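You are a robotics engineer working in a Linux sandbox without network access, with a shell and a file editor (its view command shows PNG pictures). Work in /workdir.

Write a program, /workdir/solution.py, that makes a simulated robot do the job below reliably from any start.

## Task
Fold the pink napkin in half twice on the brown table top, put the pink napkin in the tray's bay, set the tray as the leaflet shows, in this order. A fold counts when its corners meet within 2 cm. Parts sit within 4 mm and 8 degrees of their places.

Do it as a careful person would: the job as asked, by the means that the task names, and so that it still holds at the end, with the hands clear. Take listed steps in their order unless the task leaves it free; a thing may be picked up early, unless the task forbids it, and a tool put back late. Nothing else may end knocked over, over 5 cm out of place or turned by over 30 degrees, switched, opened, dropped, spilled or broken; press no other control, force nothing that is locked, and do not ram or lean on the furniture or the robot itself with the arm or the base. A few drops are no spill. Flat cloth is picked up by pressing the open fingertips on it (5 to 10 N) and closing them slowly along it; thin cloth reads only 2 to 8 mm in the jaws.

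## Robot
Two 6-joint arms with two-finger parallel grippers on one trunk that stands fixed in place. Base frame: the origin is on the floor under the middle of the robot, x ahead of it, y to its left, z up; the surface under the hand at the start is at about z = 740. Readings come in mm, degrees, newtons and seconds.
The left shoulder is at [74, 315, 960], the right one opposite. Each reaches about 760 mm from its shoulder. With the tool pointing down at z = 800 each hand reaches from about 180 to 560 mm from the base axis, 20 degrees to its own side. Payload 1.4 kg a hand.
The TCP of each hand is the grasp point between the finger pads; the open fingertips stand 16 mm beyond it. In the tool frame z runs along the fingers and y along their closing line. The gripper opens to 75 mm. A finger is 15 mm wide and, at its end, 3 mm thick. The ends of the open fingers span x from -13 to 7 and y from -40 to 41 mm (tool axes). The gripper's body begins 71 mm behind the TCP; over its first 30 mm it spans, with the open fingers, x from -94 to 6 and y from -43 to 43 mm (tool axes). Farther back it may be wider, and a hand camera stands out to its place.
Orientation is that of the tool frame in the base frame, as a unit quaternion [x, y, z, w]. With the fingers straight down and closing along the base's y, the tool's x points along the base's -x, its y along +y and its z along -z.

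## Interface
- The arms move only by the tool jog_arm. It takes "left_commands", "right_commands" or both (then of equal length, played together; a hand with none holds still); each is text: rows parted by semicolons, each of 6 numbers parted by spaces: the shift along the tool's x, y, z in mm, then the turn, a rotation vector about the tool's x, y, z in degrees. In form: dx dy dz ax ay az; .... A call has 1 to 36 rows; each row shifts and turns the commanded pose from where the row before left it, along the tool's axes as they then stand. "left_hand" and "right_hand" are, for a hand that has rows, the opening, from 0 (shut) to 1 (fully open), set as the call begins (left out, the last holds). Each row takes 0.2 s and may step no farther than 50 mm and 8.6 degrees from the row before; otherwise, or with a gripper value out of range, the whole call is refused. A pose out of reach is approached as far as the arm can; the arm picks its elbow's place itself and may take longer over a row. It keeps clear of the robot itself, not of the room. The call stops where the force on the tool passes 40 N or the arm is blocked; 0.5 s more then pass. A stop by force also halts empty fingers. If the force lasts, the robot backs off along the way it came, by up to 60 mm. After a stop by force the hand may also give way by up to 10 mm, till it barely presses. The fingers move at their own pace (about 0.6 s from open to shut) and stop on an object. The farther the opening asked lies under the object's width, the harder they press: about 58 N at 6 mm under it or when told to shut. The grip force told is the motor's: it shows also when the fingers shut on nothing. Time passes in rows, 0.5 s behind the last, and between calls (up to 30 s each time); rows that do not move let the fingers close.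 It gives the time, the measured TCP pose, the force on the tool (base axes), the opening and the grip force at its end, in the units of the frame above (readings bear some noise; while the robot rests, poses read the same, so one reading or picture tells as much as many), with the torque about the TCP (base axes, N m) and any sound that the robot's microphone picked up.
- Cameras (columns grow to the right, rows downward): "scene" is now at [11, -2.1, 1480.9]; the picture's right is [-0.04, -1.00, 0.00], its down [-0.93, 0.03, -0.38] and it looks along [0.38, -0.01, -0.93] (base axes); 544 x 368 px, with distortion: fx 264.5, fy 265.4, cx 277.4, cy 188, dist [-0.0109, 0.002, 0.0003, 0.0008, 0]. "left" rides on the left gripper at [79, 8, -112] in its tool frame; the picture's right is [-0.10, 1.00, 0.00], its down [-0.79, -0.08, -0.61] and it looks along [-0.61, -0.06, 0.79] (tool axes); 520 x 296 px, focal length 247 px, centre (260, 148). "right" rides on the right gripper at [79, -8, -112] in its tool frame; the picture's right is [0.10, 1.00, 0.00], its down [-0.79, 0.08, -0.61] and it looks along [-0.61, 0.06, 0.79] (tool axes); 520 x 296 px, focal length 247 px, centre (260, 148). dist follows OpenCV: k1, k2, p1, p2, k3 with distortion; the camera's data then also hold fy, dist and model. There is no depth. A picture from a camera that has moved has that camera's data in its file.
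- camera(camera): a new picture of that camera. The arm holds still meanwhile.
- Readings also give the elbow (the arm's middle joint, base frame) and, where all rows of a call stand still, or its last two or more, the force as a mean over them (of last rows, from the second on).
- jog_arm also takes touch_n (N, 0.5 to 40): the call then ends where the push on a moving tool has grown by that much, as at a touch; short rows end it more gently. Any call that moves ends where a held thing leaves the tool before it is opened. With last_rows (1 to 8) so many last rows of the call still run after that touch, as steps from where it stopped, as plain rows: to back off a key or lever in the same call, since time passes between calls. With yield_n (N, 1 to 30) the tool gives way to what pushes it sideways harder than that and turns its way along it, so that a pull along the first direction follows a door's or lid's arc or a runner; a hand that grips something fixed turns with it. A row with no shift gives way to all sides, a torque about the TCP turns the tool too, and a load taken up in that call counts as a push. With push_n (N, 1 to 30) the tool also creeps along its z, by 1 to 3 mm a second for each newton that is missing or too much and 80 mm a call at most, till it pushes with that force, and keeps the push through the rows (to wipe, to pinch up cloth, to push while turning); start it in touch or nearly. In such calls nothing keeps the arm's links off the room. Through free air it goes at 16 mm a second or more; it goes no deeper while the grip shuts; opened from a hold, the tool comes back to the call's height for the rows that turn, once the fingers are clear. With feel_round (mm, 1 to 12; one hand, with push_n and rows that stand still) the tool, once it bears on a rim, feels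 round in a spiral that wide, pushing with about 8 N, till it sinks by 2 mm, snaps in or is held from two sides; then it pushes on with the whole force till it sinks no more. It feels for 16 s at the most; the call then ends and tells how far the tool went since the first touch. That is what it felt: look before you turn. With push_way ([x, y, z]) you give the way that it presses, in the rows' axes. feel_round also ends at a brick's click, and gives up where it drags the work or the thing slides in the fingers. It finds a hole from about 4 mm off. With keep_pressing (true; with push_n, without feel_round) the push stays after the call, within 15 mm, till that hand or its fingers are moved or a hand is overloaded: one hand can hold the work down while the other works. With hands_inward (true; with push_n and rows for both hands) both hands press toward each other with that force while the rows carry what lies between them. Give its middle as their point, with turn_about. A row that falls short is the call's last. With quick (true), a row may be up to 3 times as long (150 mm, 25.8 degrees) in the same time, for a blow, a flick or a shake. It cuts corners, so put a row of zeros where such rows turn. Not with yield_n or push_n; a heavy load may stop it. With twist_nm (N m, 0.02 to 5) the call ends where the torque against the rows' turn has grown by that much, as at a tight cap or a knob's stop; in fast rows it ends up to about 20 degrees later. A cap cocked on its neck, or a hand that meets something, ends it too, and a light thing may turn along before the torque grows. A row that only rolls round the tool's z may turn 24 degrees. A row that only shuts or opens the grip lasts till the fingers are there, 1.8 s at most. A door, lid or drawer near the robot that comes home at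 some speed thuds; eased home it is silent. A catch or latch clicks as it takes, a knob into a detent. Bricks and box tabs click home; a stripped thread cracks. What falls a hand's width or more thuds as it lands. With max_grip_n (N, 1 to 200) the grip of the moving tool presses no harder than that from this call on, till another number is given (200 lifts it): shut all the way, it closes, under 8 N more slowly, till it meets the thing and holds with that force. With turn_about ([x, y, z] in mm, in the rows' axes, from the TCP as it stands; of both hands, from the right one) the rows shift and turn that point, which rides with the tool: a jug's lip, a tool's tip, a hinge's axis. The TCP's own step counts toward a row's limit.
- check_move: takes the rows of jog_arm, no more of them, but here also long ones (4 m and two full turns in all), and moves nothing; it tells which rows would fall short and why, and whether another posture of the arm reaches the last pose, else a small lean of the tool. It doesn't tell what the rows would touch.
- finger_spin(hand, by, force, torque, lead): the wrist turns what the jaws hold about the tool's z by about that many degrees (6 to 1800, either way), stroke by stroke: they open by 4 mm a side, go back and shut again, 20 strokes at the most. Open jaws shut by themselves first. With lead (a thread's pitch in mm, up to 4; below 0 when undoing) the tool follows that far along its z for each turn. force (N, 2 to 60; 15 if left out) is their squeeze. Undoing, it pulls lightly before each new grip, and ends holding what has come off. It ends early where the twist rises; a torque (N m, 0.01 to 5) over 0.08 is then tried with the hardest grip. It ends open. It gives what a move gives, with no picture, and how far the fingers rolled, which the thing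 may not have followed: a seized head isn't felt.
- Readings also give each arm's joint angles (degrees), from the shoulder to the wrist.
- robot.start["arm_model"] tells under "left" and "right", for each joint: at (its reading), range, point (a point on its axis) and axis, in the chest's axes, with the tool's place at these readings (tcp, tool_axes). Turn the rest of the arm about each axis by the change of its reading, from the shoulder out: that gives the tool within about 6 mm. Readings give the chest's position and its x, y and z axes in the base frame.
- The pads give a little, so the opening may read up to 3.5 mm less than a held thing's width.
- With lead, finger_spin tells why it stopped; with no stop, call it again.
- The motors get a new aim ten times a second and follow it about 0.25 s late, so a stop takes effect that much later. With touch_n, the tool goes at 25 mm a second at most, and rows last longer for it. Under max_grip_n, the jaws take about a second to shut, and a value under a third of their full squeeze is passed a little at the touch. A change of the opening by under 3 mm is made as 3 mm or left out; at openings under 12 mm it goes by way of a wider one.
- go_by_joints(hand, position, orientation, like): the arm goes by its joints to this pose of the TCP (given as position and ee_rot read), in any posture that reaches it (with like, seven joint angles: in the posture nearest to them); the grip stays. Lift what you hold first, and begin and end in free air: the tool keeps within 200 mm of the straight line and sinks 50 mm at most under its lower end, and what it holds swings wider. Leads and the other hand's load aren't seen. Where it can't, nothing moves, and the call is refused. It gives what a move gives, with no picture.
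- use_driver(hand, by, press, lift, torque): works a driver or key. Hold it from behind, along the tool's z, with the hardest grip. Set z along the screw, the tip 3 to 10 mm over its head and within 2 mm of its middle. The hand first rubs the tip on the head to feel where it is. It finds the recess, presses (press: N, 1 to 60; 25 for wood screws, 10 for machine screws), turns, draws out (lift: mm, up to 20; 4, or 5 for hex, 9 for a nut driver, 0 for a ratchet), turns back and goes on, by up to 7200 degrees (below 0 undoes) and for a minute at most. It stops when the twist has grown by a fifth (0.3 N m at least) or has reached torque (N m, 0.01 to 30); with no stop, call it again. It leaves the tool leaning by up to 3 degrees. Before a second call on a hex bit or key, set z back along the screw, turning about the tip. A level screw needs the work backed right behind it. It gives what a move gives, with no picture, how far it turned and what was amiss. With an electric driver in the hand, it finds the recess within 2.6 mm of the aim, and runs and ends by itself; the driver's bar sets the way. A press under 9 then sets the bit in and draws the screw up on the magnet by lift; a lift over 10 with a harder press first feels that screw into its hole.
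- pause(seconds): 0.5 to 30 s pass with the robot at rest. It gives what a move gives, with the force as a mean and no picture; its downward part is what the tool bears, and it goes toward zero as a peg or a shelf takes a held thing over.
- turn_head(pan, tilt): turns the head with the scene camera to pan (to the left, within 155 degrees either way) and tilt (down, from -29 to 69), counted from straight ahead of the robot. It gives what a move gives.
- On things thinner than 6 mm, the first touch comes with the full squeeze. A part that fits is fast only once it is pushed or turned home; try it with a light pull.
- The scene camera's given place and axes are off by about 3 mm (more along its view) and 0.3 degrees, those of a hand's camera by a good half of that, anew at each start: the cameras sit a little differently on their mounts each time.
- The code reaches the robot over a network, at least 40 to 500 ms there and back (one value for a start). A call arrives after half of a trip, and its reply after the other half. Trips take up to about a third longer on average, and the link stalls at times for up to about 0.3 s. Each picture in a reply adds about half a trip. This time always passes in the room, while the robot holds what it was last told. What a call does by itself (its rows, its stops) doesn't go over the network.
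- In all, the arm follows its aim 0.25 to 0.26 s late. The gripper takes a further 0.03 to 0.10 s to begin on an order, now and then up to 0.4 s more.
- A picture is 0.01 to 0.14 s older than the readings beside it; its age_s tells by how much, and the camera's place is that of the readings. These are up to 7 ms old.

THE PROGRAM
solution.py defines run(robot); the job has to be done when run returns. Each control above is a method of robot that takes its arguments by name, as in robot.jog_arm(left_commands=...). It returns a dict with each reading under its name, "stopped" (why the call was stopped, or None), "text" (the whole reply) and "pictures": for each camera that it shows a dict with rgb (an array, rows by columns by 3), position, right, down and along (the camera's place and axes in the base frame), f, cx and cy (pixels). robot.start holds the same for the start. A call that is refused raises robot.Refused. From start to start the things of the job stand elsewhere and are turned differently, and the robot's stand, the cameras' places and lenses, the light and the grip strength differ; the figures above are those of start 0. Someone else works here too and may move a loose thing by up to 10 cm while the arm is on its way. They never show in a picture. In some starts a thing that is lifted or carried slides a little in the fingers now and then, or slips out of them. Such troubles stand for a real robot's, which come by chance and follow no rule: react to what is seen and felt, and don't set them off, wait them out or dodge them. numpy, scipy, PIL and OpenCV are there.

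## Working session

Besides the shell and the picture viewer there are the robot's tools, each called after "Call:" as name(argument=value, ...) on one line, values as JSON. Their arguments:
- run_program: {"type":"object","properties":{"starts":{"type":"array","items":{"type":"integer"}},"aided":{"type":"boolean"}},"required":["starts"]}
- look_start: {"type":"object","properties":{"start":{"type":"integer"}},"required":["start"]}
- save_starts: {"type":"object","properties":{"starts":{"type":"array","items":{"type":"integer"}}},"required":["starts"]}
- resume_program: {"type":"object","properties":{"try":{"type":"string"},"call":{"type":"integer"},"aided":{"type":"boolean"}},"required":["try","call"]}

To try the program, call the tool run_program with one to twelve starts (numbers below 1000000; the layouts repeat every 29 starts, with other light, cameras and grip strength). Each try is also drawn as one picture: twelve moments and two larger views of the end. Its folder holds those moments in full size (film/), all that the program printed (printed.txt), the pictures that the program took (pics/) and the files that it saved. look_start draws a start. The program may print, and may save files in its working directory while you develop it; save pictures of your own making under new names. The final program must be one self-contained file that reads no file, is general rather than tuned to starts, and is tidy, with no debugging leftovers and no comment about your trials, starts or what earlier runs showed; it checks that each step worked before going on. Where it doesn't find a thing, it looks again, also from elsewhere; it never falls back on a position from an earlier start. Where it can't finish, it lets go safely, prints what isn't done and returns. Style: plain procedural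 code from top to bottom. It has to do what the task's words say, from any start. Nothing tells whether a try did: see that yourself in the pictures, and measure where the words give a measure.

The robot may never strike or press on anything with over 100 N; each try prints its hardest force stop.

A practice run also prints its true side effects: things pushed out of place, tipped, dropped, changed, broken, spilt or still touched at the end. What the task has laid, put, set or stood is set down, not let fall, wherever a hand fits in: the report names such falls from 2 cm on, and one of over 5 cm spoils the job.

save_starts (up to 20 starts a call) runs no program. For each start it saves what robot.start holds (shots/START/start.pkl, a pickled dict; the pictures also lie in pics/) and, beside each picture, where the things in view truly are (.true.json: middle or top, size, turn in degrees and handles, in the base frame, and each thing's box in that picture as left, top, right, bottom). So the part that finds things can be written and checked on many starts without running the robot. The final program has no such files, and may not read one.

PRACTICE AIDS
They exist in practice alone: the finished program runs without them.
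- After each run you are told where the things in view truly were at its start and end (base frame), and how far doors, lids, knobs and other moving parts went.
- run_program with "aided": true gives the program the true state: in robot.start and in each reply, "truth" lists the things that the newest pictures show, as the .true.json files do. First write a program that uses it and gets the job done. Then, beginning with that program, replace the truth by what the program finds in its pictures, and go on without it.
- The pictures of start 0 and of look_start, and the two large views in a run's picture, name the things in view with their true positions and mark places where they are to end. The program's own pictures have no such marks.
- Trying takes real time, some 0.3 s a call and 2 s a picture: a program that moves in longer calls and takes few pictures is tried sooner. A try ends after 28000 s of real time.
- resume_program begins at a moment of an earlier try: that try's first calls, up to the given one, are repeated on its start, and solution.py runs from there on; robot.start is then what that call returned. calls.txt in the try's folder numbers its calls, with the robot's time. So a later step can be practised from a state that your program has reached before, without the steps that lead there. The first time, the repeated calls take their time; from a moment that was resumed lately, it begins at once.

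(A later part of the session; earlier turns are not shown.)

```bash
cd /workdir/dev; cat src/40_napkin.py
```

```text
# ---------------------------------------------------------------- the napkin: what all steps share

NAPKIN = 324.0
PINCH_WIDTH, PINCH_FORCE = 50.0, 8.0
FLAPS = (42.0, 45.0)


def flat_pose(point, yaw):
    return shift([point[0], point[1], TABLE]) @ turn(Z, yaw)


def napkin_outline(camera='scene'):
    """Points on the napkin's outline, as far as a camera sees it."""
    view = look(camera)
    return on_plane(view, napkin_edge(view), TABLE + 2)


def find_napkin():
    for _ in range(3):
        park_both()
        outline = napkin_outline()
        if len(outline) > 60:
            return outline
    raise Mishap('the napkin is not to be seen')


def expect_napkin(outline):
    """Make sure that the napkin still lies within this outline."""
    gaps = norm(napkin_outline()[:, None] - outline, axis=-1).min(1)
    dbg('still', len(gaps), np.percentile(gaps, 75) if len(gaps) else -1)  # DEV
    if len(gaps) > 30 and np.percentile(gaps, 75) > 10:
        raise Mishap('the napkin has been moved')


def edge_at(points, axis, way, low=-999, high=999):
    """Where an outline ends along an axis, going this way, between two values of the other axis."""
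    reach = way * points[(points[:, 1 - axis] > low) & (points[:, 1 - axis] < high), axis]
    return way * np.median(reach[reach > np.percentile(reach, 97) - 14]) if len(reach) > 3 else np.nan


def sure(*measures):
    if np.isnan(measures).any():
        raise Mishap('an edge of the napkin is not to be seen')
    return measures


def napkin_frame(outline):
    """The level pose in the middle of the near edge, with the napkin's depth and width."""
    frame = flat_pose(outline.mean(0), (cv2.minAreaRect(outline[:, :2].astype(np.float32))[2] + 45) % 90 - 45)
    for _ in range(2):
        local = carried(inv(frame), outline)
        right, left = (edge_at(local, Y, way) for way in (-1, 1))
        inner = (right + left) / 2
        nears = sure(edge_at(local, X, -1, right, inner), edge_at(local, X, -1, inner, left))
        skew = np.degrees(2 * (nears[0] - nears[1]) / (left - right))
        frame = frame @ shift([np.mean(nears), inner, 0]) @ turn(Z, skew)
    return frame, edge_at(carried(inv(frame), outline), X, 1), left - right


def tip_pose(point, yaw, pitch):
    """The tool pose whose fingertips touch down at this point."""
    pose = tool_pose(point, yaw, pitch)
    lean = (UP @ pose[..., :3, :3])[..., :1]
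    return pose @ shift(np.array([1.5, 0, 0]) - FINGERTIP + np.clip(lean / 0.1, -1, 1) * [7.5, 0, 0])


def fingertips(hand):
    return place_of(tool(hand) @ shift(FINGERTIP - [1.5, 0, 0]))


def leaning(pose, toward, angle):
    """The pose with the hand leant over toward a heading, about its fingertips."""
    tip = shift(place_of(pose @ shift(FINGERTIP))) @ turn(Z, toward)
    return tip @ turn(Y, angle) @ inv(tip) @ pose


def eased(hand, path):
    """The path with the hand leant toward its shoulder wherever the joints need that."""
    tilts, back = np.arange(0, 56, 4), bearing(hand, place_of(path)) + 180
    slack = np.minimum(leeway(hand, leaning(path, back, tilts[:, None])), 8)
    need = gaussian_filter1d(maximum_filter1d(tilts[slack.argmax(0)], 7).astype(float), 1.3)
    return leaning(path, back, need)


def room_for_both(paths, width=12):
    apart = gap_between(*(body_points(hand, paths[hand][::2], width) for hand in SIDE)).min()
    return min(apart - 12, *(clearance(hand, paths[hand][::2], width, table=20, other=paths[OTHER[hand]][::2]).min()
                             for hand in SIDE))


def room_on_table(frame, low, high):
    """How far a patch keeps from the table's edge and from all that stands on the table."""
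    points = carried(frame, np.array(list(product(*np.linspace(low, high, 12).T, [8]))))
    gaps = [gap_to_edge(points), gap_to_fittings(points)]
    return np.min(gaps + [gap_to_thing(thing, points) for thing in WORLD.things])


def approach(hand, pose, width, height=25):
    reach_for(hand, raised(pose, height), 1.5, max_grip_n=200, **{hand + '_hand': width / JAWS})


def lift_off(hands, height=22):
    for hand in hands:
        ARM[hand].push = np.zeros(3)
    follow({hand: line(tool(hand), raised(tool(hand), height), count=5) for hand in hands}, free=False)
    for hand in hands:
        renew_aim(hand)


def holds_cloth(hand):
    return 1.0 < ARM[hand].width < 14


def expect_cloth(*hands):
    if not all(map(holds_cloth, hands)):
        raise Mishap('the fingers have missed the napkin')


def draw_off(width, ways):
    """Open the fingers to this width and take them off the cloth by way of these shifts."""
    jog({hand: np.zeros((3, 6)) for hand in ways}, **{hand + '_hand': width / JAWS for hand in ways})
    paths = {hand: lines([ARM[hand].goal] + [shift(by) @ ARM[hand].goal for by in way], 7) for hand, way in ways.items()}
    follow({hand: eased(hand, path) if leeway(hand, path).min() < 1 else path for hand, path in paths.items()})


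# ---------------------------------------------------------------- turning it over, and the first fold

def pinch(grips):
    """Press the open fingertips on the cloth, rock them until both bear on it, and close them along it."""
    follow({hand: line(tool(hand), raised(grip, 8), count=4) for hand, grip in grips.items()})
    follow({hand: line(raised(grip, 8), raised(grip, -2), count=4) for hand, grip in grips.items()}, free=False)
    poses = {hand: raised(grip, -2) for hand, grip in grips.items()}
    for hand in grips:
        ARM[hand].push = -PINCH_FORCE * UP
    for attempt in range(5):
        follow({hand: [pose] for hand, pose in poses.items()}, free=False, onward=attempt > 0)
        dbg('  rock', *['%s %.2f %d' % (hand[0], ARM[hand].torque[Y], ARM[hand].force[Z]) for hand in grips])  # DEV
        poses = {hand: leaning(pose, 0, 5.5 * ARM[hand].torque[Y]) for hand, pose in poses.items()
                 if abs(ARM[hand].torque[Y]) > 0.12}
        if not poses:
            break
    jog({hand: np.zeros((14, 6)) for hand in grips}, push_n=PINCH_FORCE, **{hand + '_hand': 0.0 for hand in grips})
    lift_off(grips, 12)
    r4('pinched')  # DEV
    expect_cloth(*grips)


def line_across(outline, rows):
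    """The level pose in the middle of a line, and its length. Its ends lie this far from the near edge."""
    near, _, width = napkin_frame(outline)
    local, ends = carried(inv(near), outline), []
    for side, row in zip((1, -1), rows):
        x = edge_at(local, X, -1, *sorted(side * (width / 2 - np.array([14, 50])))) + row
        ends.append(sure(x, edge_at(local, Y, side, x - 25, x + 25), 0))
    left, right = carried(near, np.array(ends))
    return flat_pose((left + right) / 2, heading(left - right) - 90), norm(left - right)


def lay_paths(start, end, width, keys, lean, pitches):
    """Paths that lift the napkin by a line across it and lay it down again, this line leading.

    The keys are (x from the end, height, rows) on the way.
    """
    paths = {}
    for (hand, side), pitch in zip(SIDE.items(), pitches):
        grip = tip_pose([0, side * (width / 2 - 11), 1], -90 * side, pitch)
        held = leaning(shift([0, side * max(2, 160 - width / 2), 0]) @ grip, 180, lean)
        poses = [start @ raised(grip, 12)] + [end @ shift([x, 0, height]) @ held for x, height, _ in keys]
        legs = [line(*leg, count=key[2]) for *leg, key in zip(poses, poses[1:], keys)]
        paths[hand] = np.concatenate([[start @ grip], eased(hand, np.concatenate(legs))])
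    return paths


def plan_lay(start, ends, width, keys_to, leans, pitches):
    """Paths that leave the hands room. Of ends, leans and pitches, the first ones are the best."""
    choices = []
    for hand, side in SIDE.items():
        grips = start @ tip_pose(np.tile([0, side * (width / 2 - 11), 1.0], (len(pitches), 1)), -90 * side, pitches)
        room = clearance(hand, np.array([grips, raised(grips, 25)]), PINCH_WIDTH, table=20,
                         other=parking_pose(OTHER[hand]), slack=3)
        choices.append(pitches[room.min(0) > 7])
    options = product(enumerate(ends[:8]), enumerate(leans), product(choices[0], choices[1][:2]))
    for (_, end), (_, lean), pair in sorted(options, key=lambda one: one[0][0] + 3 * one[1][0] + norm(one[2]) / 4):
        paths = lay_paths(start, end, width, keys_to(end), lean, pair)
        if room_for_both(paths) > 7:
            dbg('lay', pose_step(end)[[0, 1, 5]], np.array(pair), lean, keys_to(end)[1][0])  # DEV
            return paths
    raise Crowded('the hands have no room beside the napkin')


def lift_and_lay(outline, paths, last_rows):
    """Before the last rows the hands stop, so that the napkin hangs still."""
    for hand, path in paths.items():
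        approach(hand, path[0], PINCH_WIDTH)
    expect_napkin(outline)
    # A pinch that misses rumples the napkin. Turning it over and back again makes it lie smooth.
    WORLD.turns_due = WORLD.turns_due or 2
    pinch({hand: path[0] for hand, path in paths.items()})
    follow({hand: path[1:-last_rows] for hand, path in paths.items()})
    r4('hang')  # DEV
    follow({hand: path[-last_rows:] for hand, path in paths.items()})
    r4('laid')  # DEV


def places_to_lay(near, goal_x, low, high, rate):
    """Level poses in line with the napkin whose patch has room, the best rated first."""
    ends = [near @ shift([goal_x - near[0, 3] + x, y, 0]) @ turn(Z, yaw)
            for x, y, yaw in product(range(-40, 81, 20), range(-8, 25, 8), (0, -heading(near[:3, 0])))]
    rooms = np.array([room_on_table(end, low, high) for end in ends])
    rated = [(rate(end) + min(room, 15), end) for end, room in zip(ends, rooms) if room > -2]
    return [end for _, end in sorted(rated, key=lambda entry: -entry[0])]


def turn_napkin_over(pitches):
    """Its corners nest best when the folds are made from its other side.

    It is lifted close to its near edge and laid down away from the robot. A flap stays on top.
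    """
    outline = find_napkin()
    start, width = line_across(outline, FLAPS)
    hang = 251
    goal_x = max(WORLD.table[0] - TABLE_HALF[0] + 22 + hang, 550)
    dbg('line', pose_step(start)[[0, 1, 5]], width)  # DEV

    def keys_to(end):
        return ((start[0, 3] - end[0, 3] + 80, hang + 45, 20), (-hang - 50, hang + 45, 10),
                (-hang - 35, hang + 10, 6), (-40, 14, 27), (0, 7, 6))

    ends = places_to_lay(start, goal_x, (-hang - 5, -width / 2), (22, width / 2),
                         lambda end: -0.2 * abs(end[0, 3] - goal_x))
    lift_and_lay(outline, plan_lay(start, ends, width, keys_to, (0, 15, 30), pitches), 33)
    WORLD.turns_due -= 1
    draw_off(16, {hand: ([12, 0, 3], [12, 0, 48]) for hand in SIDE})


def first_fold(pitches):
    outline = find_napkin()
    start, width = line_across(outline, [NAPKIN / 2] * 2)
    dbg('line', pose_step(start)[[0, 1, 5]], width, 'depth', napkin_frame(outline)[1])  # DEV

    def keys_to(end):
        trail = np.clip(WORLD.leaflet[0, 3] - end[0, 3] - 5, 165, 220)
        return ((start[0, 3] - end[0, 3], 185, 12), (trail, 176, 10), (0.88 * trail, 160, 5),
                (0.72 * trail, 147, 5), (0.42 * trail, 80, 9), (0, 7, 15))

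    def rate(end):
        return min(hold_room(end @ shift([-10, -width / 2, 0])), 14) - 0.1 * abs(end[0, 3] - 385)

    ends = places_to_lay(start, 380, (-14, -width / 2), (NAPKIN / 2, width / 2), rate)
    lift_and_lay(outline, plan_lay(start, ends, width, keys_to, (30, 15), pitches), 34)
    draw_off(16, {hand: ([-30, 0, 3], [-30, 0, 48]) for hand in SIDE})


# ---------------------------------------------------------------- the second fold

# Where the left hand takes the strip, from the right end of its crease, and where the right hand
# takes it, from the corners at that end: (across, along).
CREASE_HOLD, CORNER_HOLD = np.array([16.0, 36, 0]), np.array([-28.0, 22, 0])
RUN_UP = 40.0


def scoop_pose(point, yaw, lean, width, swing=0):
    """The hand on its side, with its lower fingertip at this point."""
    pose = tool_pose(point, yaw, lean, 90) @ turn(Y, swing) @ shift([1.5, width / 2, -16])
    return raised(pose, point[2] - carried(pose, finger_points(width, -1))[:, 2].min())


def hold_poses(strip, corner=(155, 0, 0)):
    """Where the left hand scoops the crease, and where the right one goes under the end and stops."""
    return (strip @ scoop_pose(CREASE_HOLD, -20, 40, 40),
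            strip @ scoop_pose([55, CORNER_HOLD[1] + 6, 0], 102, 40, 50, -15),
            strip @ scoop_pose(corner + CORNER_HOLD, 102, 40, 50, -15))


def hold_room(strip):
    crease, entry, corner = hold_poses(strip)
    left = np.array([shift(-RUN_UP * strip[:3, 0]) @ crease, crease])
    right = np.array([shift(-30 * strip[:3, 1] + 8 * UP) @ entry, corner])
    return min(clearance(hand, poses, 40, table=20, other=parking_pose(OTHER[hand])).min()
               for hand, poses in zip(SIDE, (left, right)))


def feel_table(hand, pose):
    """Touch down at a pose on the table. Gives how much higher the table seems there."""
    follow({hand: line(tool(hand), raised(pose, -10), count=8)}, free=False)
    return carried(tool(hand), finger_points(ARM[hand].width, -1))[:, 2].min() - TABLE


def slide_to(hand, goal):
    """Slide a fingertip along just over the table, making up step by step for what the joints lag."""
    lead = np.zeros(3)
    for pose in [*line(raised(tool(hand), goal[2, 3] - tool(hand)[2, 3]), goal, 6.5), goal]:
        follow({hand: [shift(lead) @ pose]}, free=False, onward=True)
        lead = np.clip(lead + 0.6 * place_of(pose - tool(hand)), -7, 7)
        dbg('  slide', I(place_of(pose - tool(hand))))  # DEV


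def clamp(hand, pose, width):
    """Bring the upper finger down on what lies on the lower one."""
    follow({hand: line(pose, pose @ shift([0, 6 - width / 2, 0]), count=3)}, free=False, **{hand + '_hand': 12 / JAWS})
    open_to(hand, 0, 4)
    expect_cloth(hand)


def corner_of(points, near, ways):
    """The outermost corner of an outline near a point, looking these ways along x and y."""
    close = points[norm(points[:, :2] - near[:2], axis=1) < 45]
    if len(close) < 8:
        return None
    reach = close[:, :2] @ ways
    return (close[reach > reach.max() - 3].mean(0) + [*ways, 0]) * [1, 1, 0]


def lift_near_edge(outline, frame, grip, width):
    """The left hand scoops the near edge and lifts it. Gives the pose at which it took hold."""
    across, along = frame[:3, 0], frame[:3, 1]
    approach('left', shift(-RUN_UP * across) @ grip, width, 18)
    expect_napkin(outline)
    grip = raised(grip, feel_table('left', shift(-RUN_UP * across) @ grip) + 1.5)
    slide_to('left', grip)
    clamp('left', raised(grip, 1.5), width)
    r4('crease')  # DEV
    held = tool('left')
    glide('left', shift(42 * UP + 12 * along + 10 * across) @ leaning(held, heading(along), 30), 8)
    return held


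def reach_under(outside, entry, grip, left_goal):
    """The right hand goes under all layers of the lifted end, and takes them as the left one comes down."""
    start = shift(outside + 8 * UP) @ entry
    approach('right', start, 50)
    peep('before')  # DEV
    follow({'right': lines([tool('right'), start, raised(entry, 3)], 7)})
    height = feel_table('right', entry) + 2
    glide('right', raised(entry, height), 6)
    follow({'right': line(tool('right'), raised(grip, height), count=16),
            'left': line(tool('left'), left_goal, count=16)})
    peep('under')  # DEV
    clamp('right', raised(grip, height), 50)
    r4('corner')  # DEV


def carry_paths(strip, goals):
    """Arcs over the strip's middle. The left hand rolls and swings round, as when turning a page."""
    angles, yaw, points = np.linspace(0, np.pi, 37)[1:], heading(strip[:3, 0]), {}
    shares, turned = 0.35 * (1 - np.cos(angles)) + 0.3 * angles / np.pi, np.clip((angles / np.pi - 0.05) / 0.73, 0, 1)
    for hand, goal in zip(SIDE, goals):
        way = goal - fingertips(hand)
        points[hand] = fingertips(hand) + np.outer(shares, way) + np.outer((0.35 * norm(way) - 20) * np.sin(angles), UP)
    tip = shift([1.5, 0, 0] - FINGERTIP)
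    right = eased('right', tool_pose(points['right'], yaw + 102, 40 - 25 * shares, 90) @ turn(Y, -15) @ tip)
    lefts = [eased('left', tool_pose(points['left'], yaw - 20 + swing * turned,
                                     40 + lean * turned + 10 * np.sin(angles), 90 - roll * turned) @ tip)
             for swing, lean, roll in ((22, 9, 146), (14, 7, 152), (7, 4, 158), (0, 2, 160), (0, 0, 145))]
    rooms = [min(clearance('left', left[9:], 4, table=20, other=right[9:]).min(), 2) for left in lefts]
    dbg('page', np.array(rooms, float))  # DEV
    return {'left': lefts[np.argmax(rooms)], 'right': right}


def second_fold():
    outline = find_napkin()
    near = napkin_frame(outline)[0]
    local = carried(inv(near), outline)
    right, left = sure(*(edge_at(local, Y, way, 40, 140) for way in (-1, 1)))
    crease, far = sure(*(edge_at(local, X, way, right + 12, right + 50) for way in (-1, 1)))
    strip = near @ shift([crease - 4, right, 0])
    across, along = strip[:3, 0], strip[:3, 1]
    corner = np.array(sure(far - crease + 4, edge_at(local, Y, -1, far - 40, far - 8) - right, 0))
    dbg('strip', pose_step(strip)[[0, 1, 5]], 'corner', corner[:2], corner_of(carried(inv(strip), outline), corner, (1, -1)), left - right, 'c', carried(inv(strip), C())[:, :2].ravel().astype(int))  # DEV
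    crease_grip, entry, corner_grip = hold_poses(strip, corner)
    reach_under(-32 * along, entry, corner_grip, raised(lift_near_edge(outline, strip, crease_grip, 40), 4))
    if ARM['right'].width < 1.75:
        raise Mishap('the fingers have only one layer')
    holds = {hand: carried(inv(strip), fingertips(hand)[None])[0] - corner for hand in SIDE}

    # Pull the strip taut and toward the right arm.
    pull = np.clip(strip[1, 3] + NAPKIN - 110, 22, 110)
    follow({hand: lines([tool(hand), raised(tool(hand), 25), shift(35 * UP - (pull + more) * along) @ tool(hand)], 7)
            for hand, more in zip(SIDE, (0, 10))})
    expect_cloth(*SIDE)

    # Stop on the way up, to see the corners that are to be met. Small differences count only in part.
    pulled = (corner + holds['right'] - carried(inv(strip), fingertips('right')[None])[0])[Y]
    guess = np.array([corner[0] - 7, left - right - pulled - 6, 0])
    goals = carried(strip, guess + [holds['left'] * [1, -1, 0] + [-4, -32, 24], holds['right'] * [1, -1, 0] + [-1, -6, 12]])
    paths = carry_paths(strip, goals)
    follow({hand: path[:14] for hand, path in paths.items()})
    target = corner_of(carried(inv(strip), napkin_outline('right')), guess, (1, 1))
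    dbg('end', target, 'guess', guess[:2], 'c', carried(inv(strip), C())[:, :2].ravel().astype(int), 'holds', holds['left'][:2], holds['right'][:2])  # DEV
    seen = 0 * UP if target is None else target - guess
    change = strip[:3, :3] @ (seen - np.clip([0.5, 0.7, 0] * seen, -8, 8))
    changes = shift(np.outer(np.minimum(np.arange(1, 23) / 14, 1), change))
    follow({hand: changes @ path[14:] for hand, path in paths.items()})
    expect_cloth(*SIDE)
    r4('landed')  # DEV
    dbg('tips', I(fingertips('right') - C()[0]), I(fingertips('left') - C()[0]), 'miss', *[I(fingertips(h) - g - change) for h, g in zip(SIDE, goals)])  # DEV
    peep('landed')  # DEV

    # The corners stand up between the right fingers, which stroke them over as they leave.
    draw_off(14, {'left': (-32 * across + 8 * UP, -36 * across + 50 * UP)})
    settle({'right': ARM['right'].goal}, 2.5)
    r4('alone')  # DEV
    draw_off(20, {'right': (34 * along + 3 * UP, 38 * along + 50 * UP)})
    look('right')  # DEV


# ---------------------------------------------------------------- into the bay

BAY = np.array([-42.0, 0, TRAY_FLOOR])
BITE = 38.0


def drag_path(grip, goal):
    """Into line with the bay and low over its wall, so that the napkin trails flat behind its crease."""
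    along = WORLD.tray[:3, 1]
    run, high = place_of(grip - goal) @ along, raised(goal, 12)
    keys = [grip, shift(30 * UP - 25 * along) @ grip, shift(0.55 * run * along) @ high, shift(50 * along) @ high, goal]
    return eased('right', lines(keys, 9))


def lies_in_bay(outline):
    return np.percentile(carried(inv(WORLD.tray), outline)[:, Y], 90) < TRAY_HALF[Y]


def put_napkin_in_bay():
    """The left hand lifts the folded corner; the right one takes the middle of the crease and draws it in."""
    outline = find_napkin()
    find_tray_again(look('scene'))
    if lies_in_bay(outline):
        return
    right = sure(edge_at(outline, Y, -1))[0]
    near, far = sure(*(edge_at(outline, X, way, right + 45, right + 120) for way in (-1, 1)))
    edge, crease = sure(edge_at(outline, X, -1, right + 20, right + 55), edge_at(outline, Y, -1, near + 50, far - 50))
    corner, middle = flat_pose([edge - 4, right], 0), flat_pose([(near + far) / 2 - 3, crease], 0)
    dbg('quarter', place_of(corner), place_of(middle), far - near, edge_at(outline, Y, 1) - crease)  # DEV
    across, along = corner[:3, 0], corner[:3, 1]
    grip = middle @ scoop_pose([0, BITE, 0], 96, 50, 50, -8)
    held = lift_near_edge(outline, corner, corner @ scoop_pose([18, 38, 0], -30, 42, 50), 50)
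    reach_under(-(BITE + 14) * along, shift(-16 * across) @ grip, grip, raised(leaning(held, 90, 30), 10))
    draw_off(16, {'left': (-28 * across + 4 * UP, -28 * across + 45 * UP)})
    r4('alone')  # DEV

    goal = WORLD.tray @ shift(BAY + [0, -NAPKIN / 4 - 3, 20]) @ inv(middle) @ grip @ shift([0, -19, 0])
    follow({'right': drag_path(tool('right'), goal)})
    expect_cloth('right')
    r4('there')  # DEV
    draw_off(46, {'right': (8 * UP - 34 * along, 60 * UP - 40 * along)})
    WORLD.bay_top = 36.0
    if not lies_in_bay(find_napkin()):
        raise Mishap('the napkin has not come into the bay')
```

```bash
cd /workdir/dev; cat src/50_parts.py
```

```text
# ---------------------------------------------------------------- planning a grip

# How a thing is held: heights on its axis, angles of the hand to that axis, and how far toward the
# fingertips it sits, each with the best first. The second table serves to stand a lying thing up,
# the third to move it as it lies.
HOLDS = {'flute': ((58, 50, 66, 78), (35, 40, 30, 45, 20, 50, 60, 10), (0,)),
         'sleeve': ((42, 36), (30, 20, 40, 10, 0, 48, 55, 62), (0, 8)),
         'bottle': ((156,), (20, 10, 30, 0, 40, 50, 60, 70), (0,)),
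         'vase': ((45, 36), (35, 45, 25, 15, 0, 55), (0,)),
         'rose': ((106,), (55, 50, 60, 65), (6,))}
RAISING = {'flute': ((60, 72), (50, 58, 42), (0,)), 'sleeve': ((28,), (50, 42, 58), (0,)),
           'bottle': ((72, 86), (62, 70, 54), (0,)), 'vase': ((38,), (50, 57, 42), (2,)),
           'rose': HOLDS['rose']}
SQUARE_ON = (88, -88, 103, -73, 73, -103, 118, -58, 58, -118, 133, -43, 43, -133)
ACROSS = {'flute': ((58, 72, 44), SQUARE_ON, (0,)), 'sleeve': ((22,), SQUARE_ON, (0,)),
          'bottle': ((62, 80), SQUARE_ON, (0,)), 'vase': ((30,), SQUARE_ON, (3,)),
          'rose': ((62, 48, 30), (83, -83, 98, -68, 68, -98, 113, -53, 53, -113, 125, -40, 40, -125), (9,))}
SPINS = turn(Z, np.arange(0, 360, 10))
BACK_OFF = 85.0
HOVER = 17.0


def girth(kind, grip):
    """The opening with which the fingers hold a thing."""
    if kind == 'rose':
        return 30.0 if grip[2, 3] > 95 else 2 * radius_at(kind, 0)
    return 2 * radius_at(kind, grip[2, 3] + np.linspace(-12, 40 * abs(grip[2, 2]), 14)).max()


def grip_pose(height, angle, out):
    """The tool's pose in the frame of the thing that it holds."""
    return tool_pose([0, 0, height], 0, angle) @ shift([4, 0, -out])


def rim_shows(poses, load, middle, radius):
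    """What share of a hole's rim the hand's camera sees from each pose, past its load and all else."""
    rim, shares = middle + radius * level(np.arange(0, 360, 15)), []
    for pose in poses:
        rays = carried(inv(pose), rim) - CAMERA
        seen = in_sight(Record(pose=pose @ shift(CAMERA)), rim + UP, also=[Record(kind=load.kind, pose=pose @ load.pose)])
        shares.append((seen & (np.arctan2(-rays[:, 0], rays[:, 2]) > np.radians(7.5))).mean())
    return np.array(shares)


def best_poses(hand, thing, poses, grip, width, rises):
    """Tool poses for this grip on a thing at any of these poses, with their ratings and rooms."""
    tools = (poses[:, None] @ SPINS @ grip).reshape(-1, 4, 4)
    order = np.repeat(np.arange(len(poses)), len(SPINS))
    ends = tools, raised(tools, rises[-1]), tools @ shift([0, 0, -BACK_OFF])
    slack = np.min([leeway(hand, end) for end in ends], 0)
    usable = (slack > 3) & (tools[:, 2, 2] < -0.2) & (abs(tools[:, 2, 1]) < 0.35)
    tools, order, slack = tools[usable], order[usable], slack[usable]
    ways = [tools @ shift([0, 0, -back]) for back in (0, 25, 55, BACK_OFF)]
    ways += [raised(tools, rise) for rise in rises]
    room = clearance(hand, np.array(ways), width, but=[thing], table=13, fittings=10,
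                     other=parking_pose(OTHER[hand])).min(0)
    twist = abs(joints_for(hand, tools)[:, 4:] - [90, 0]).sum(1)
    rating = np.minimum(room, 12) + 0.2 * np.minimum(room, 25) + 0.3 * np.minimum(slack, 12)
    return tools, rating - 0.02 * twist - 0.1 * order - 20 * abs(tools[:, 2, 1]), room


def plan_move(hand, thing, goals, holds, rise=25, hole=None):
    """The grip, and the tool poses at which to take a thing and to set it down at one of the goals."""
    plans = []
    for choice in product(*map(enumerate, holds[thing.kind])):
        ranks, hold = np.transpose(choice)
        grip = grip_pose(*hold)
        load = Record(kind=thing.kind, pose=inv(grip))
        held = load_balls(load)
        if held[held[:, 0] > -100, 2].min() < -67 or not len(goals):
            continue
        for spare in (24, 13):
            width = min(girth(thing.kind, grip) + spare, JAWS)
            takes, rating, room = best_poses(hand, thing, thing.pose[None], grip, width, [25])
            if room.max(initial=0) > 9:
                break
        if room.max(initial=0) < 3:
            continue
        puts, put_rating, put_room = best_poses(hand, thing, goals, grip, girth(thing.kind, grip) + 8, [rise / 2, rise])
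        if put_room.max(initial=0) > 1:
            if hole:
                shows = rim_shows(raised(puts, 20 + HOVER), load, place_of(goals[0]) + 20 * UP, hole)
                put_rating += 30 * np.minimum(shows, 0.4)
            plans.append(Record(hand=hand, grip=grip, width=width, take=takes[rating.argmax()],
                                goal=puts[put_rating.argmax()] @ inv(grip), room=room[rating.argmax()],
                                score=rating.max() + put_rating.max() - ranks @ [1.5, 1, 4] + 0.1 * spare))
    return max(plans, key=lambda plan: plan.score, default=None)


def free_spots(thing, around, reach=100):
    """Places on the table near a point that are clear of everything else, the best first."""
    spots = cells(around[:2] - reach, around[:2] + reach, 25).reshape(-1, 3)
    gaps = [gap_to_edge(spots) + 20, gap_to_fittings(spots + 10 * UP)]
    gaps += [gap_to_thing(other, spots + 10 * UP) for other in WORLD.things if other is not thing]
    room = np.min(gaps, 0)
    stretch = np.maximum(spots[:, 0] - 560, 0)
    order = (norm(spots[:, :2] - around[:2], axis=1) + 1.5 * stretch - 5 * np.minimum(room, 90)).argsort()
    return spots[order][room[order] > 68]


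def lying_poses(thing, spots):
    return np.array([lying_pose(thing.kind, spot, yaw) for spot in spots for yaw in range(0, 360, 30)])


def relay_point():
    """Where both hands reach."""
    return np.array([max(WORLD.table[0] - TABLE_HALF[0] + 120, 400), WORLD.tray[1, 3] + 270, TABLE])


# ---------------------------------------------------------------- taking and setting down

def load_pose(hand):
    return tool(hand) @ ARM[hand].load.pose


def foot(hand):
    return place_of(load_pose(hand))


def move_load(hand, poses, **options):
    follow({hand: np.array(poses) @ inv(ARM[hand].load.pose)}, free=False, **options)


def lower(hand, aim, drop, lag=4.5):
    """Let the tool down in small steps, in line with a pose, until it lags because something bears it."""
    height, lags = tool(hand)[2, 3], []
    while height > aim[2, 3] - drop:
        height -= 2.5
        follow({hand: [raised(aim, height - aim[2, 3])]}, free=False, onward=True)
        lags.append(tool(hand)[2, 3] - height)
        if lags[-1] > min(lags) + lag:
            break
    dbg('  lags', np.array(lags))  # DEV


def take(thing, plan):
    """Look at a thing from close by, take it and lift it a little."""
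    hand, arm, before = plan.hand, ARM[plan.hand], thing.pose
    show_plan(thing, plan)  # DEV
    reach_for(hand, plan.take @ shift([0, 0, -BACK_OFF]), 3, max_grip_n=60, **{hand + '_hand': plan.width / JAWS})
    agree, thing.shown = refit([look(hand)], thing), np.inf
    dbg('confirm %.2f' % agree, place_of(thing.pose - before))  # DEV
    if agree < 0.3:
        raise Mishap('the %s is not where it was' % thing.kind)
    grip = thing.pose @ inv(before) @ plan.take
    lowest = carried(grip, hand_balls(plan.width)[:, :3])[:, 2].min() - TABLE - ground_at(place_of(grip)[None])[0]
    grip = raised(grip, max(0, 1 - lowest))
    glide(hand, grip @ shift([0, 0, -24]), 12, within=2)
    if thing.kind == 'rose' and lowest < 5:
        glide(hand, raised(grip, 6), 5)
        lower(hand, grip, 14)
        follow({hand: [raised(tool(hand), 1)]}, free=False)
    else:
        glide(hand, grip, 5, free=upright(thing))
    open_to(hand, 0, 9)
    width = girth(thing.kind, plan.grip)
    dbg('gripped', arm.width, 'of', width)  # DEV
    if not max(2, width - 9) < arm.width < width + 6:
        raise Mishap('the fingers have missed the %s' % thing.kind)
    held = inv(tool(hand)) @ thing.pose @ inv(before) @ plan.take @ inv(plan.grip)
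    held[1, 3] -= place_of(held @ shift([0, 0, plan.grip[2, 3]]))[1]
    arm.load = Record(kind=thing.kind, pose=held, thing=thing, width=arm.width)
    forget(thing)
    lifted = raised(tool(hand), 18)
    glide(hand, lifted, 5)
    settle({hand: lifted}, 4)


def fit_load(hand, views):
    """See how the load sits in the hand. It may slide between the pads and swing about their middle."""
    load, held = ARM[hand].load, load_pose(hand)
    pivot = tool(hand) @ turn(Y, np.degrees(np.arctan2(load.pose[0, 2], load.pose[2, 2])))
    fits = []
    for swing, slide in ((0, 0), (0, -14), (14, 0), (-14, 0), (28, 0), (-28, 0)):
        start = nudged(held, pivot, np.array([0, 0, slide, 0, swing, 0]))
        pose, agree = fit_thing(views, load, start, [2.5, 1.2, 5, 1, 4, 1], pivot)
        fits.append((np.nan_to_num(agree) - 0.1 * bool(fits), pose))
        if fits[-1][0] > 0.5:
            break
    agree, pose = max(fits, key=lambda fit: fit[0])
    dbg('  load %.2f' % agree, len(fits), place_of(pose - held), 'tilt', np.degrees(np.arcsin(pose[:2, 2])))  # DEV
    if agree > 0.3:
        load.pose = inv(tool(hand)) @ pose


def let_go(hand, spare=10):
    """Open the fingers a little and draw them back."""
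    arm = ARM[hand]
    open_to(hand, arm.width + spare, 5)
    backs = tool(hand) @ shift(np.arange(8, BACK_OFF + 4, 8)[:, None] * -UP)
    follow({hand: eased(hand, backs) if leeway(hand, backs).min() < 1 else backs}, free=False)
    renew_aim(hand)


def release(hand, pose, seat=None):
    """Leave the load at a pose and make sure that it stays there."""
    thing, ARM[hand].load = ARM[hand].load.thing, None
    follow({hand: [tool(hand)]}, free=False)
    thing.pose, thing.shown = pose, np.inf
    WORLD.things.append(thing)
    let_go(hand)
    view = look(hand)
    agree = refit([view], thing)
    tell_left(thing, pose, agree, seat)  # DEV
    if agree < 0.3 and seat is None:
        raise Mishap('the %s has not stayed where it was put' % thing.kind)
    thing.shown = 0
    if seat is not None:
        thing.pose, thing.seat = pose, seat


def set_down(hand, goal):
    load = ARM[hand].load
    reach_for(hand, raised(goal, 16) @ inv(load.pose), 3)
    fit_load(hand, [look(hand)])
    glide(hand, raised(goal, 6) @ inv(load.pose), 3.5, free=False)
    lower(hand, goal @ inv(load.pose), 14)
    release(hand, goal)


def move_thing(thing, plan):
    take(thing, plan)
    set_down(plan.hand, plan.goal)


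def plan_aside(thing, spots):
    """A plan to move a thing to one of these spots, standing or lying as it does."""
    if upright(thing):
        return plan_move('left', thing, shift(spots[:12]), HOLDS)
    return plan_move('left', thing, lying_poses(thing, spots[:12:2]), ACROSS)


def plan_closer(thing):
    """A plan to stand a thing, or else to lay it, where the right hand can take it."""
    spots = free_spots(thing, relay_point() - (0 if upright(thing) else np.array([30, 20, 0])))
    hands = sorted(SIDE, key=lambda hand: norm(middle_of(thing) - root(hand)))
    for hand in hands * (thing.kind != 'rose'):
        plan = plan_move(hand, thing, shift(spots[:3]), HOLDS if upright(thing) else RAISING)
        if plan:
            return plan
    if upright(thing):
        return None
    grip, goals = grip_pose(*(values[0] for values in RAISING[thing.kind])), lying_poses(thing, spots[:12:2])
    rated = np.array([best_poses('right', thing, goal[None], grip, 60, [25])[1].max(initial=0) for goal in goals])
    choices = [goals[np.argsort(-rated)[:min(14, (rated > 10).sum())]]]
    if norm((middle_of(thing) - relay_point())[:2]) > 100:
        choices.append(goals)
    return next(filter(None, (plan_move(hand, thing, goals, ACROSS) for goals in choices for hand in hands)), None)


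def free_of_neighbour(thing):
    """Move the neighbour away that keeps the hands from a thing."""
    things = WORLD.things
    neighbours = [other for other in loose_things() if other is not thing and other.kind != 'block']
    for other in sorted(neighbours, key=lambda other: norm(middle_of(other) - middle_of(thing)))[:3]:
        forget(other)
        helps, WORLD.things = plan_closer(thing), things
        spots = free_spots(other, middle_of(other), 250)
        spots = spots[np.minimum(norm(spots - middle_of(thing), axis=1), norm(spots - relay_point(), axis=1)) > 170]
        plan = helps and plan_aside(other, spots)
        if plan:
            return move_thing(other, plan)
    raise Mishap('no hand can take the %s' % thing.kind)


def clear_around_napkin(margin):
    """Move the parts that lie on the napkin, or stand this close beside it, farther off."""
    for _ in range(6):
        near, depth, width = napkin_frame(find_napkin())

        def gap(points):
            return gap_to_box(near, [-200, -width / 2, -99], [max(depth, 300) + 25, width / 2, 300], points)

        close = [thing for thing in loose_things() if thing.kind != 'block'
                 and gap(surface_points(thing)).min() < margin + {'rose': 12, 'bottle': 40}.get(thing.kind, 0)]
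        for thing in sorted(close, key=lambda thing: (not upright(thing), gap(middle_of(thing)))):
            spots = free_spots(thing, middle_of(thing), 400)
            plan = plan_aside(thing, spots[(gap(spots) > margin + 85 + 30 * (thing.kind == 'bottle')) & (carried(inv(near), spots)[:, Y] > 0)])
            if plan:
                move_thing(thing, plan)
                break
        else:
            return


# ---------------------------------------------------------------- setting the tray

# The leaflet's steps: the thing, its hole, how high over the hole's floor it rests and enters,
# and by how much its rounded foot looks farther off than it is.
STEPS = [Record(kind=kind, hole=hole, rest=rest, rim=rim, beyond=beyond) for kind, hole, rest, rim, beyond in (
    ('sleeve', 'sleeve', 0, 20, 2.1), ('bottle', 'sleeve', 4, 44, 0), ('vase', 'vase', 0, 20, 1.3),
    ('rose', 'vase', 14, 84, 0), ('flute', 'left flute', 0, 20, 1.2), ('flute', 'right flute', 0, 20, 1.2))]


def seat_pose(step, height):
    return WORLD.tray @ shift([HOLE_X, HOLES[step.hole][0], TRAY_FLOOR + height])


def sighting(view, point, across, along):
    """A point with the weight that a picture gives it: more across the line of sight than along it."""
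    ray = unit(point - place_of(view.pose))
    return point, (np.eye(3) - np.outer(ray, ray)) / across ** 2 + np.outer(ray, ray) / along ** 2


def fuse(sightings):
    return np.linalg.solve(sum(weight for _, weight in sightings), sum(weight @ point for point, weight in sightings))


def without_load(view, lift=0.0):
    return hide(view, [Record(kind=ARM['right'].load.kind, pose=raised(load_pose('right'), lift))])


def see_hole(step, mouth):
    """Fit the right hand's load and find its hole, in one picture. Also gives how much of the rim shows.

    The rim is masked while the load is fitted, or it would pass for the load's foot.
    """
    view, radius = look('right'), HOLES[step.hole][1]
    rail = hide(view, WORLD.things)
    point, share = find_hole(without_load(rail, 10), mouth, radius)
    rim = covered(view, point + radius * level(np.arange(0, 360, 12)[:, None] + [0, 12]), 2)
    view.hidden = view.hidden | (rim & ~without_load(rail, 10).hidden & (share > 0.14))
    fit_load('right', [view])
    point, share = find_hole(without_load(rail), mouth, radius)
    dbg('  hole %.2f' % share, point - mouth)  # DEV
    return sighting(view, point, 0.4, 50), share


def sight_hole(step, mouth, seen):
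    """A list with the best sighting of a hole so far. Where too little of it shows, look from aside."""
    sight, share = see_hole(step, mouth)
    if share > 0.3 or (seen and share > 0.14 and norm(sight[0] - mouth) < 5):
        return [sight]
    if seen:
        return seen
    load, start = ARM['right'].load, raised(tool('right'), mouth[2] + HOVER - foot('right')[2])
    offsets = np.array(list(product((0, 15, 28), (-36, -22, 22, 36), (0, 14))))
    poses = shift(offsets @ turn(Z, heading(start[:3, 2]))[:3, :3].T) @ start
    room = clearance('right', poses, load.width, load, table=13)
    rating = rim_shows(poses, load, mouth, HOLES[step.hole][1]) - 0.002 * norm(offsets, axis=1)
    sights = [(share, sight)]
    for pose in poses[room > 4][np.argsort(-rating[room > 4])[:2]]:
        glide('right', pose, 8)
        sights.append(see_hole(step, mouth)[::-1])
        glide('right', start, 8)
        if sights[-1][0] > 0.3:
            break
    share, sight = max(sights, key=lambda entry: entry[0])
    if share < 0.14:
        raise Mishap('the place for the %s is not to be seen' % step.kind)
    return [sight]


def sight_holder(step, mouth, seen):
    """A list with the best sighting so far of the mouth of the sleeve or the vase.

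    The left hand looks on from the side. The load in its picture tells how the two arms differ.
    """
    load, views = ARM['right'].load, [look('right'), look('left')]
    view, holder = views[1], next(thing for thing in WORLD.things if thing.kind == step.hole)
    view.hidden |= covered(view, [carried(tool('right'), np.array(list(product((-22, 22), repeat=3))))])
    pose, agree = fit_thing([view], load, load_pose('right'), [6, 6, 6, 2, 4, 2], tool('right'))
    dbg('  watch %.2f' % agree, place_of(pose) - foot('right'))  # DEV
    if not agree > 0.3:
        fit_load('right', views[:1])
        return seen
    offset = place_of(tool('right') - pose @ inv(load.pose))
    view.pose = shift(offset) @ view.pose
    fit_load('right', views)
    fits = [fit_thing([without_load(view)], holder, shift(guess - step.rim * UP), [6, 6, 5, 0.7, 0.7, 0.7], shift(guess))
            for guess in (mouth, place_of(seat_pose(step, step.rim)) + offset)]
    pose, agree = max(fits, key=lambda fit: np.nan_to_num(fit[1]))
    dbg('  holder %.2f' % agree, place_of(pose @ shift(step.rim * UP)) - mouth)  # DEV
    return [sighting(view, place_of(pose @ shift(step.rim * UP)), 0.4, 6)] if agree > 0.22 else seen


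def run_up(goal, lead):
    """The joints stick, so come down on a pose from above, again and again until it is met.

    lead is how far the command has to lie beside the goal; gives what it has become.
    """
    for attempt in range(5):
        aim = shift(lead) @ goal
        move_load('right', [*line(load_pose('right'), raised(aim, 26), 10), *line(raised(aim, 26), aim, 4.5)])
        miss = foot('right') - place_of(goal)
        dbg('  run up', miss)  # DEV
        if norm(miss[:2]) < 1.0 + 0.15 * attempt:
            break
        lead = lead - miss * [1, 1, 0.4] * (0.9 if attempt == 0 else 0.6)
    return lead


def wobble(aim, angle):
    """Rock the load round on its foot under a light push, so that it works its way into a hole."""
    centre = raised(aim, foot('right')[2] - aim[2, 3])
    swings = np.interp(np.arange(28), [-1, 3, 18, 27], [0, angle, angle, 0])[:, None] * level(45 * np.arange(28))
    ARM['right'].push = -2 * UP
    move_load('right', nudged(centre, centre, np.c_[0 * swings, swings]))
    ARM['right'].push = np.zeros(3)


def sink_in(step, mouth, aim):
    """Let the load down into a mouth, as long as it makes headway. Gives whether it is home."""
    for _ in range(3):
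        lower('right', aim @ inv(ARM['right'].load.pose), step.rim - step.rest + 12)
        tell_depth('low', step, mouth, aim)  # DEV
        depth = mouth[2] - foot('right')[2]
        if depth > 0.75 * (step.rim - step.rest) + 3 * (step.kind == 'bottle'):
            return True
        wobble(aim, np.degrees(1.6 / radius_at(step.kind, 10)) * (step.kind != 'rose'))
        tell_depth('wob', step, mouth, aim)  # DEV
        if mouth[2] - foot('right')[2] < depth + 2:
            break
    return False


def roomy_spin(step, mouth, spin):
    """This spin of the load, or the nearest other one, at which the hand has room all the way in."""
    load, way = ARM['right'].load, shift(mouth + np.outer((step.rest - step.rim, 0, HOVER), UP))
    for change in (0, 10, -10, 20, -20, 30, -30):
        room = clearance('right', way @ turn(Z, spin + change) @ inv(load.pose), load.width, table=13, fittings=12)
        if room.min() > (0 if change else -4):
            return spin + change
    raise Mishap('the %s has swung too far in the fingers' % step.kind)


def insert(step, spin):
    """Put the right hand's load into its place, turned about its own axis by spin."""
    load, into_rail = ARM['right'].load, step.kind in step.hole
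    mouth = place_of(seat_pose(step, step.rim))
    known, seen, felt, lead, tries = [(mouth, np.eye(3) / 7 ** 2)], [], [], np.zeros(3), 0

    def over(point, height):
        return shift(point + height * UP) @ turn(Z, spin) @ inv(load.pose)

    reach_for('right', over(mouth, HOVER + 3), 3)
    for attempt in range(9):
        if not into_rail and (attempt == 0 or not seen):
            peek('left', mouth + 10 * UP, (0, -25, 25)[attempt % 3], 45, distance=270, room=35, slant=22)
        seen = (sight_hole if into_rail else sight_holder)(step, mouth, seen)
        mouth, ahead = fuse(known + seen + felt), level(heading(tool('right')[:3, 2]))
        tell_aim(step, mouth, ahead)  # DEV
        spin, before = roomy_spin(step, mouth, spin), spin
        ready = spin == before and (seen or attempt > 1)
        if ready and into_rail and (not felt or attempt == 5):
            glide('right', over(mouth - 10 * ahead, 9), 4, free=False)
            lower('right', over(mouth - 10 * ahead, 0), 22, lag=7.5)
            tell_depth('touch', step, mouth)  # DEV
            felt = [(foot('right'), np.outer(UP, UP) / 0.3 ** 2)]
            mouth = fuse(known + seen + felt)
        elif ready:
            # The left camera tells least along its line of sight, so that is where to search.
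            search_way = level(heading(mouth - place_of(tool('left')))) * (not into_rail)
            aim = shift(mouth + step.beyond * ahead + (0, 4, -4, 8, -8)[tries % 5] * search_way) @ turn(Z, spin)
            lead, tries = run_up(raised(aim, 7), lead), tries + 1
            if sink_in(step, mouth, shift(lead) @ aim):
                seat = seat_pose(step, step.rest)
                return release('right', seat, inv(WORLD.tray) @ seat)
        glide('right', raised(tool('right'), mouth[2] + HOVER - foot('right')[2]), 5, free=False)
        glide('right', over(mouth, HOVER), 5, within=4)
    raise Mishap('the %s does not go in' % step.kind)


def set_part(step):
    for _ in range(6):
        survey()
        loose = [thing for thing in loose_things() if thing.kind == step.kind]
        if not loose:
            raise Mishap('the %s is not to be seen' % step.kind)
        thing = min(loose, key=lambda thing: thing.pose[1, 3])
        if thing.pose[1, 3] < relay_point()[1] + 120 and upright(thing) != (step.kind == 'rose'):
            plan = plan_move('right', thing, seat_pose(step, step.rest)[None], HOLDS, step.rim - step.rest + 40,
                             HOLES[step.hole][1] if step.kind in step.hole else None)
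            if plan and plan.room > 7:
                take(thing, plan)
                return insert(step, heading(plan.goal[:3, 0]))
        plan = plan_closer(thing)
        if plan:
            move_thing(thing, plan)
        else:
            free_of_neighbour(thing)
    raise Mishap('the right hand cannot take the %s' % step.kind)
```

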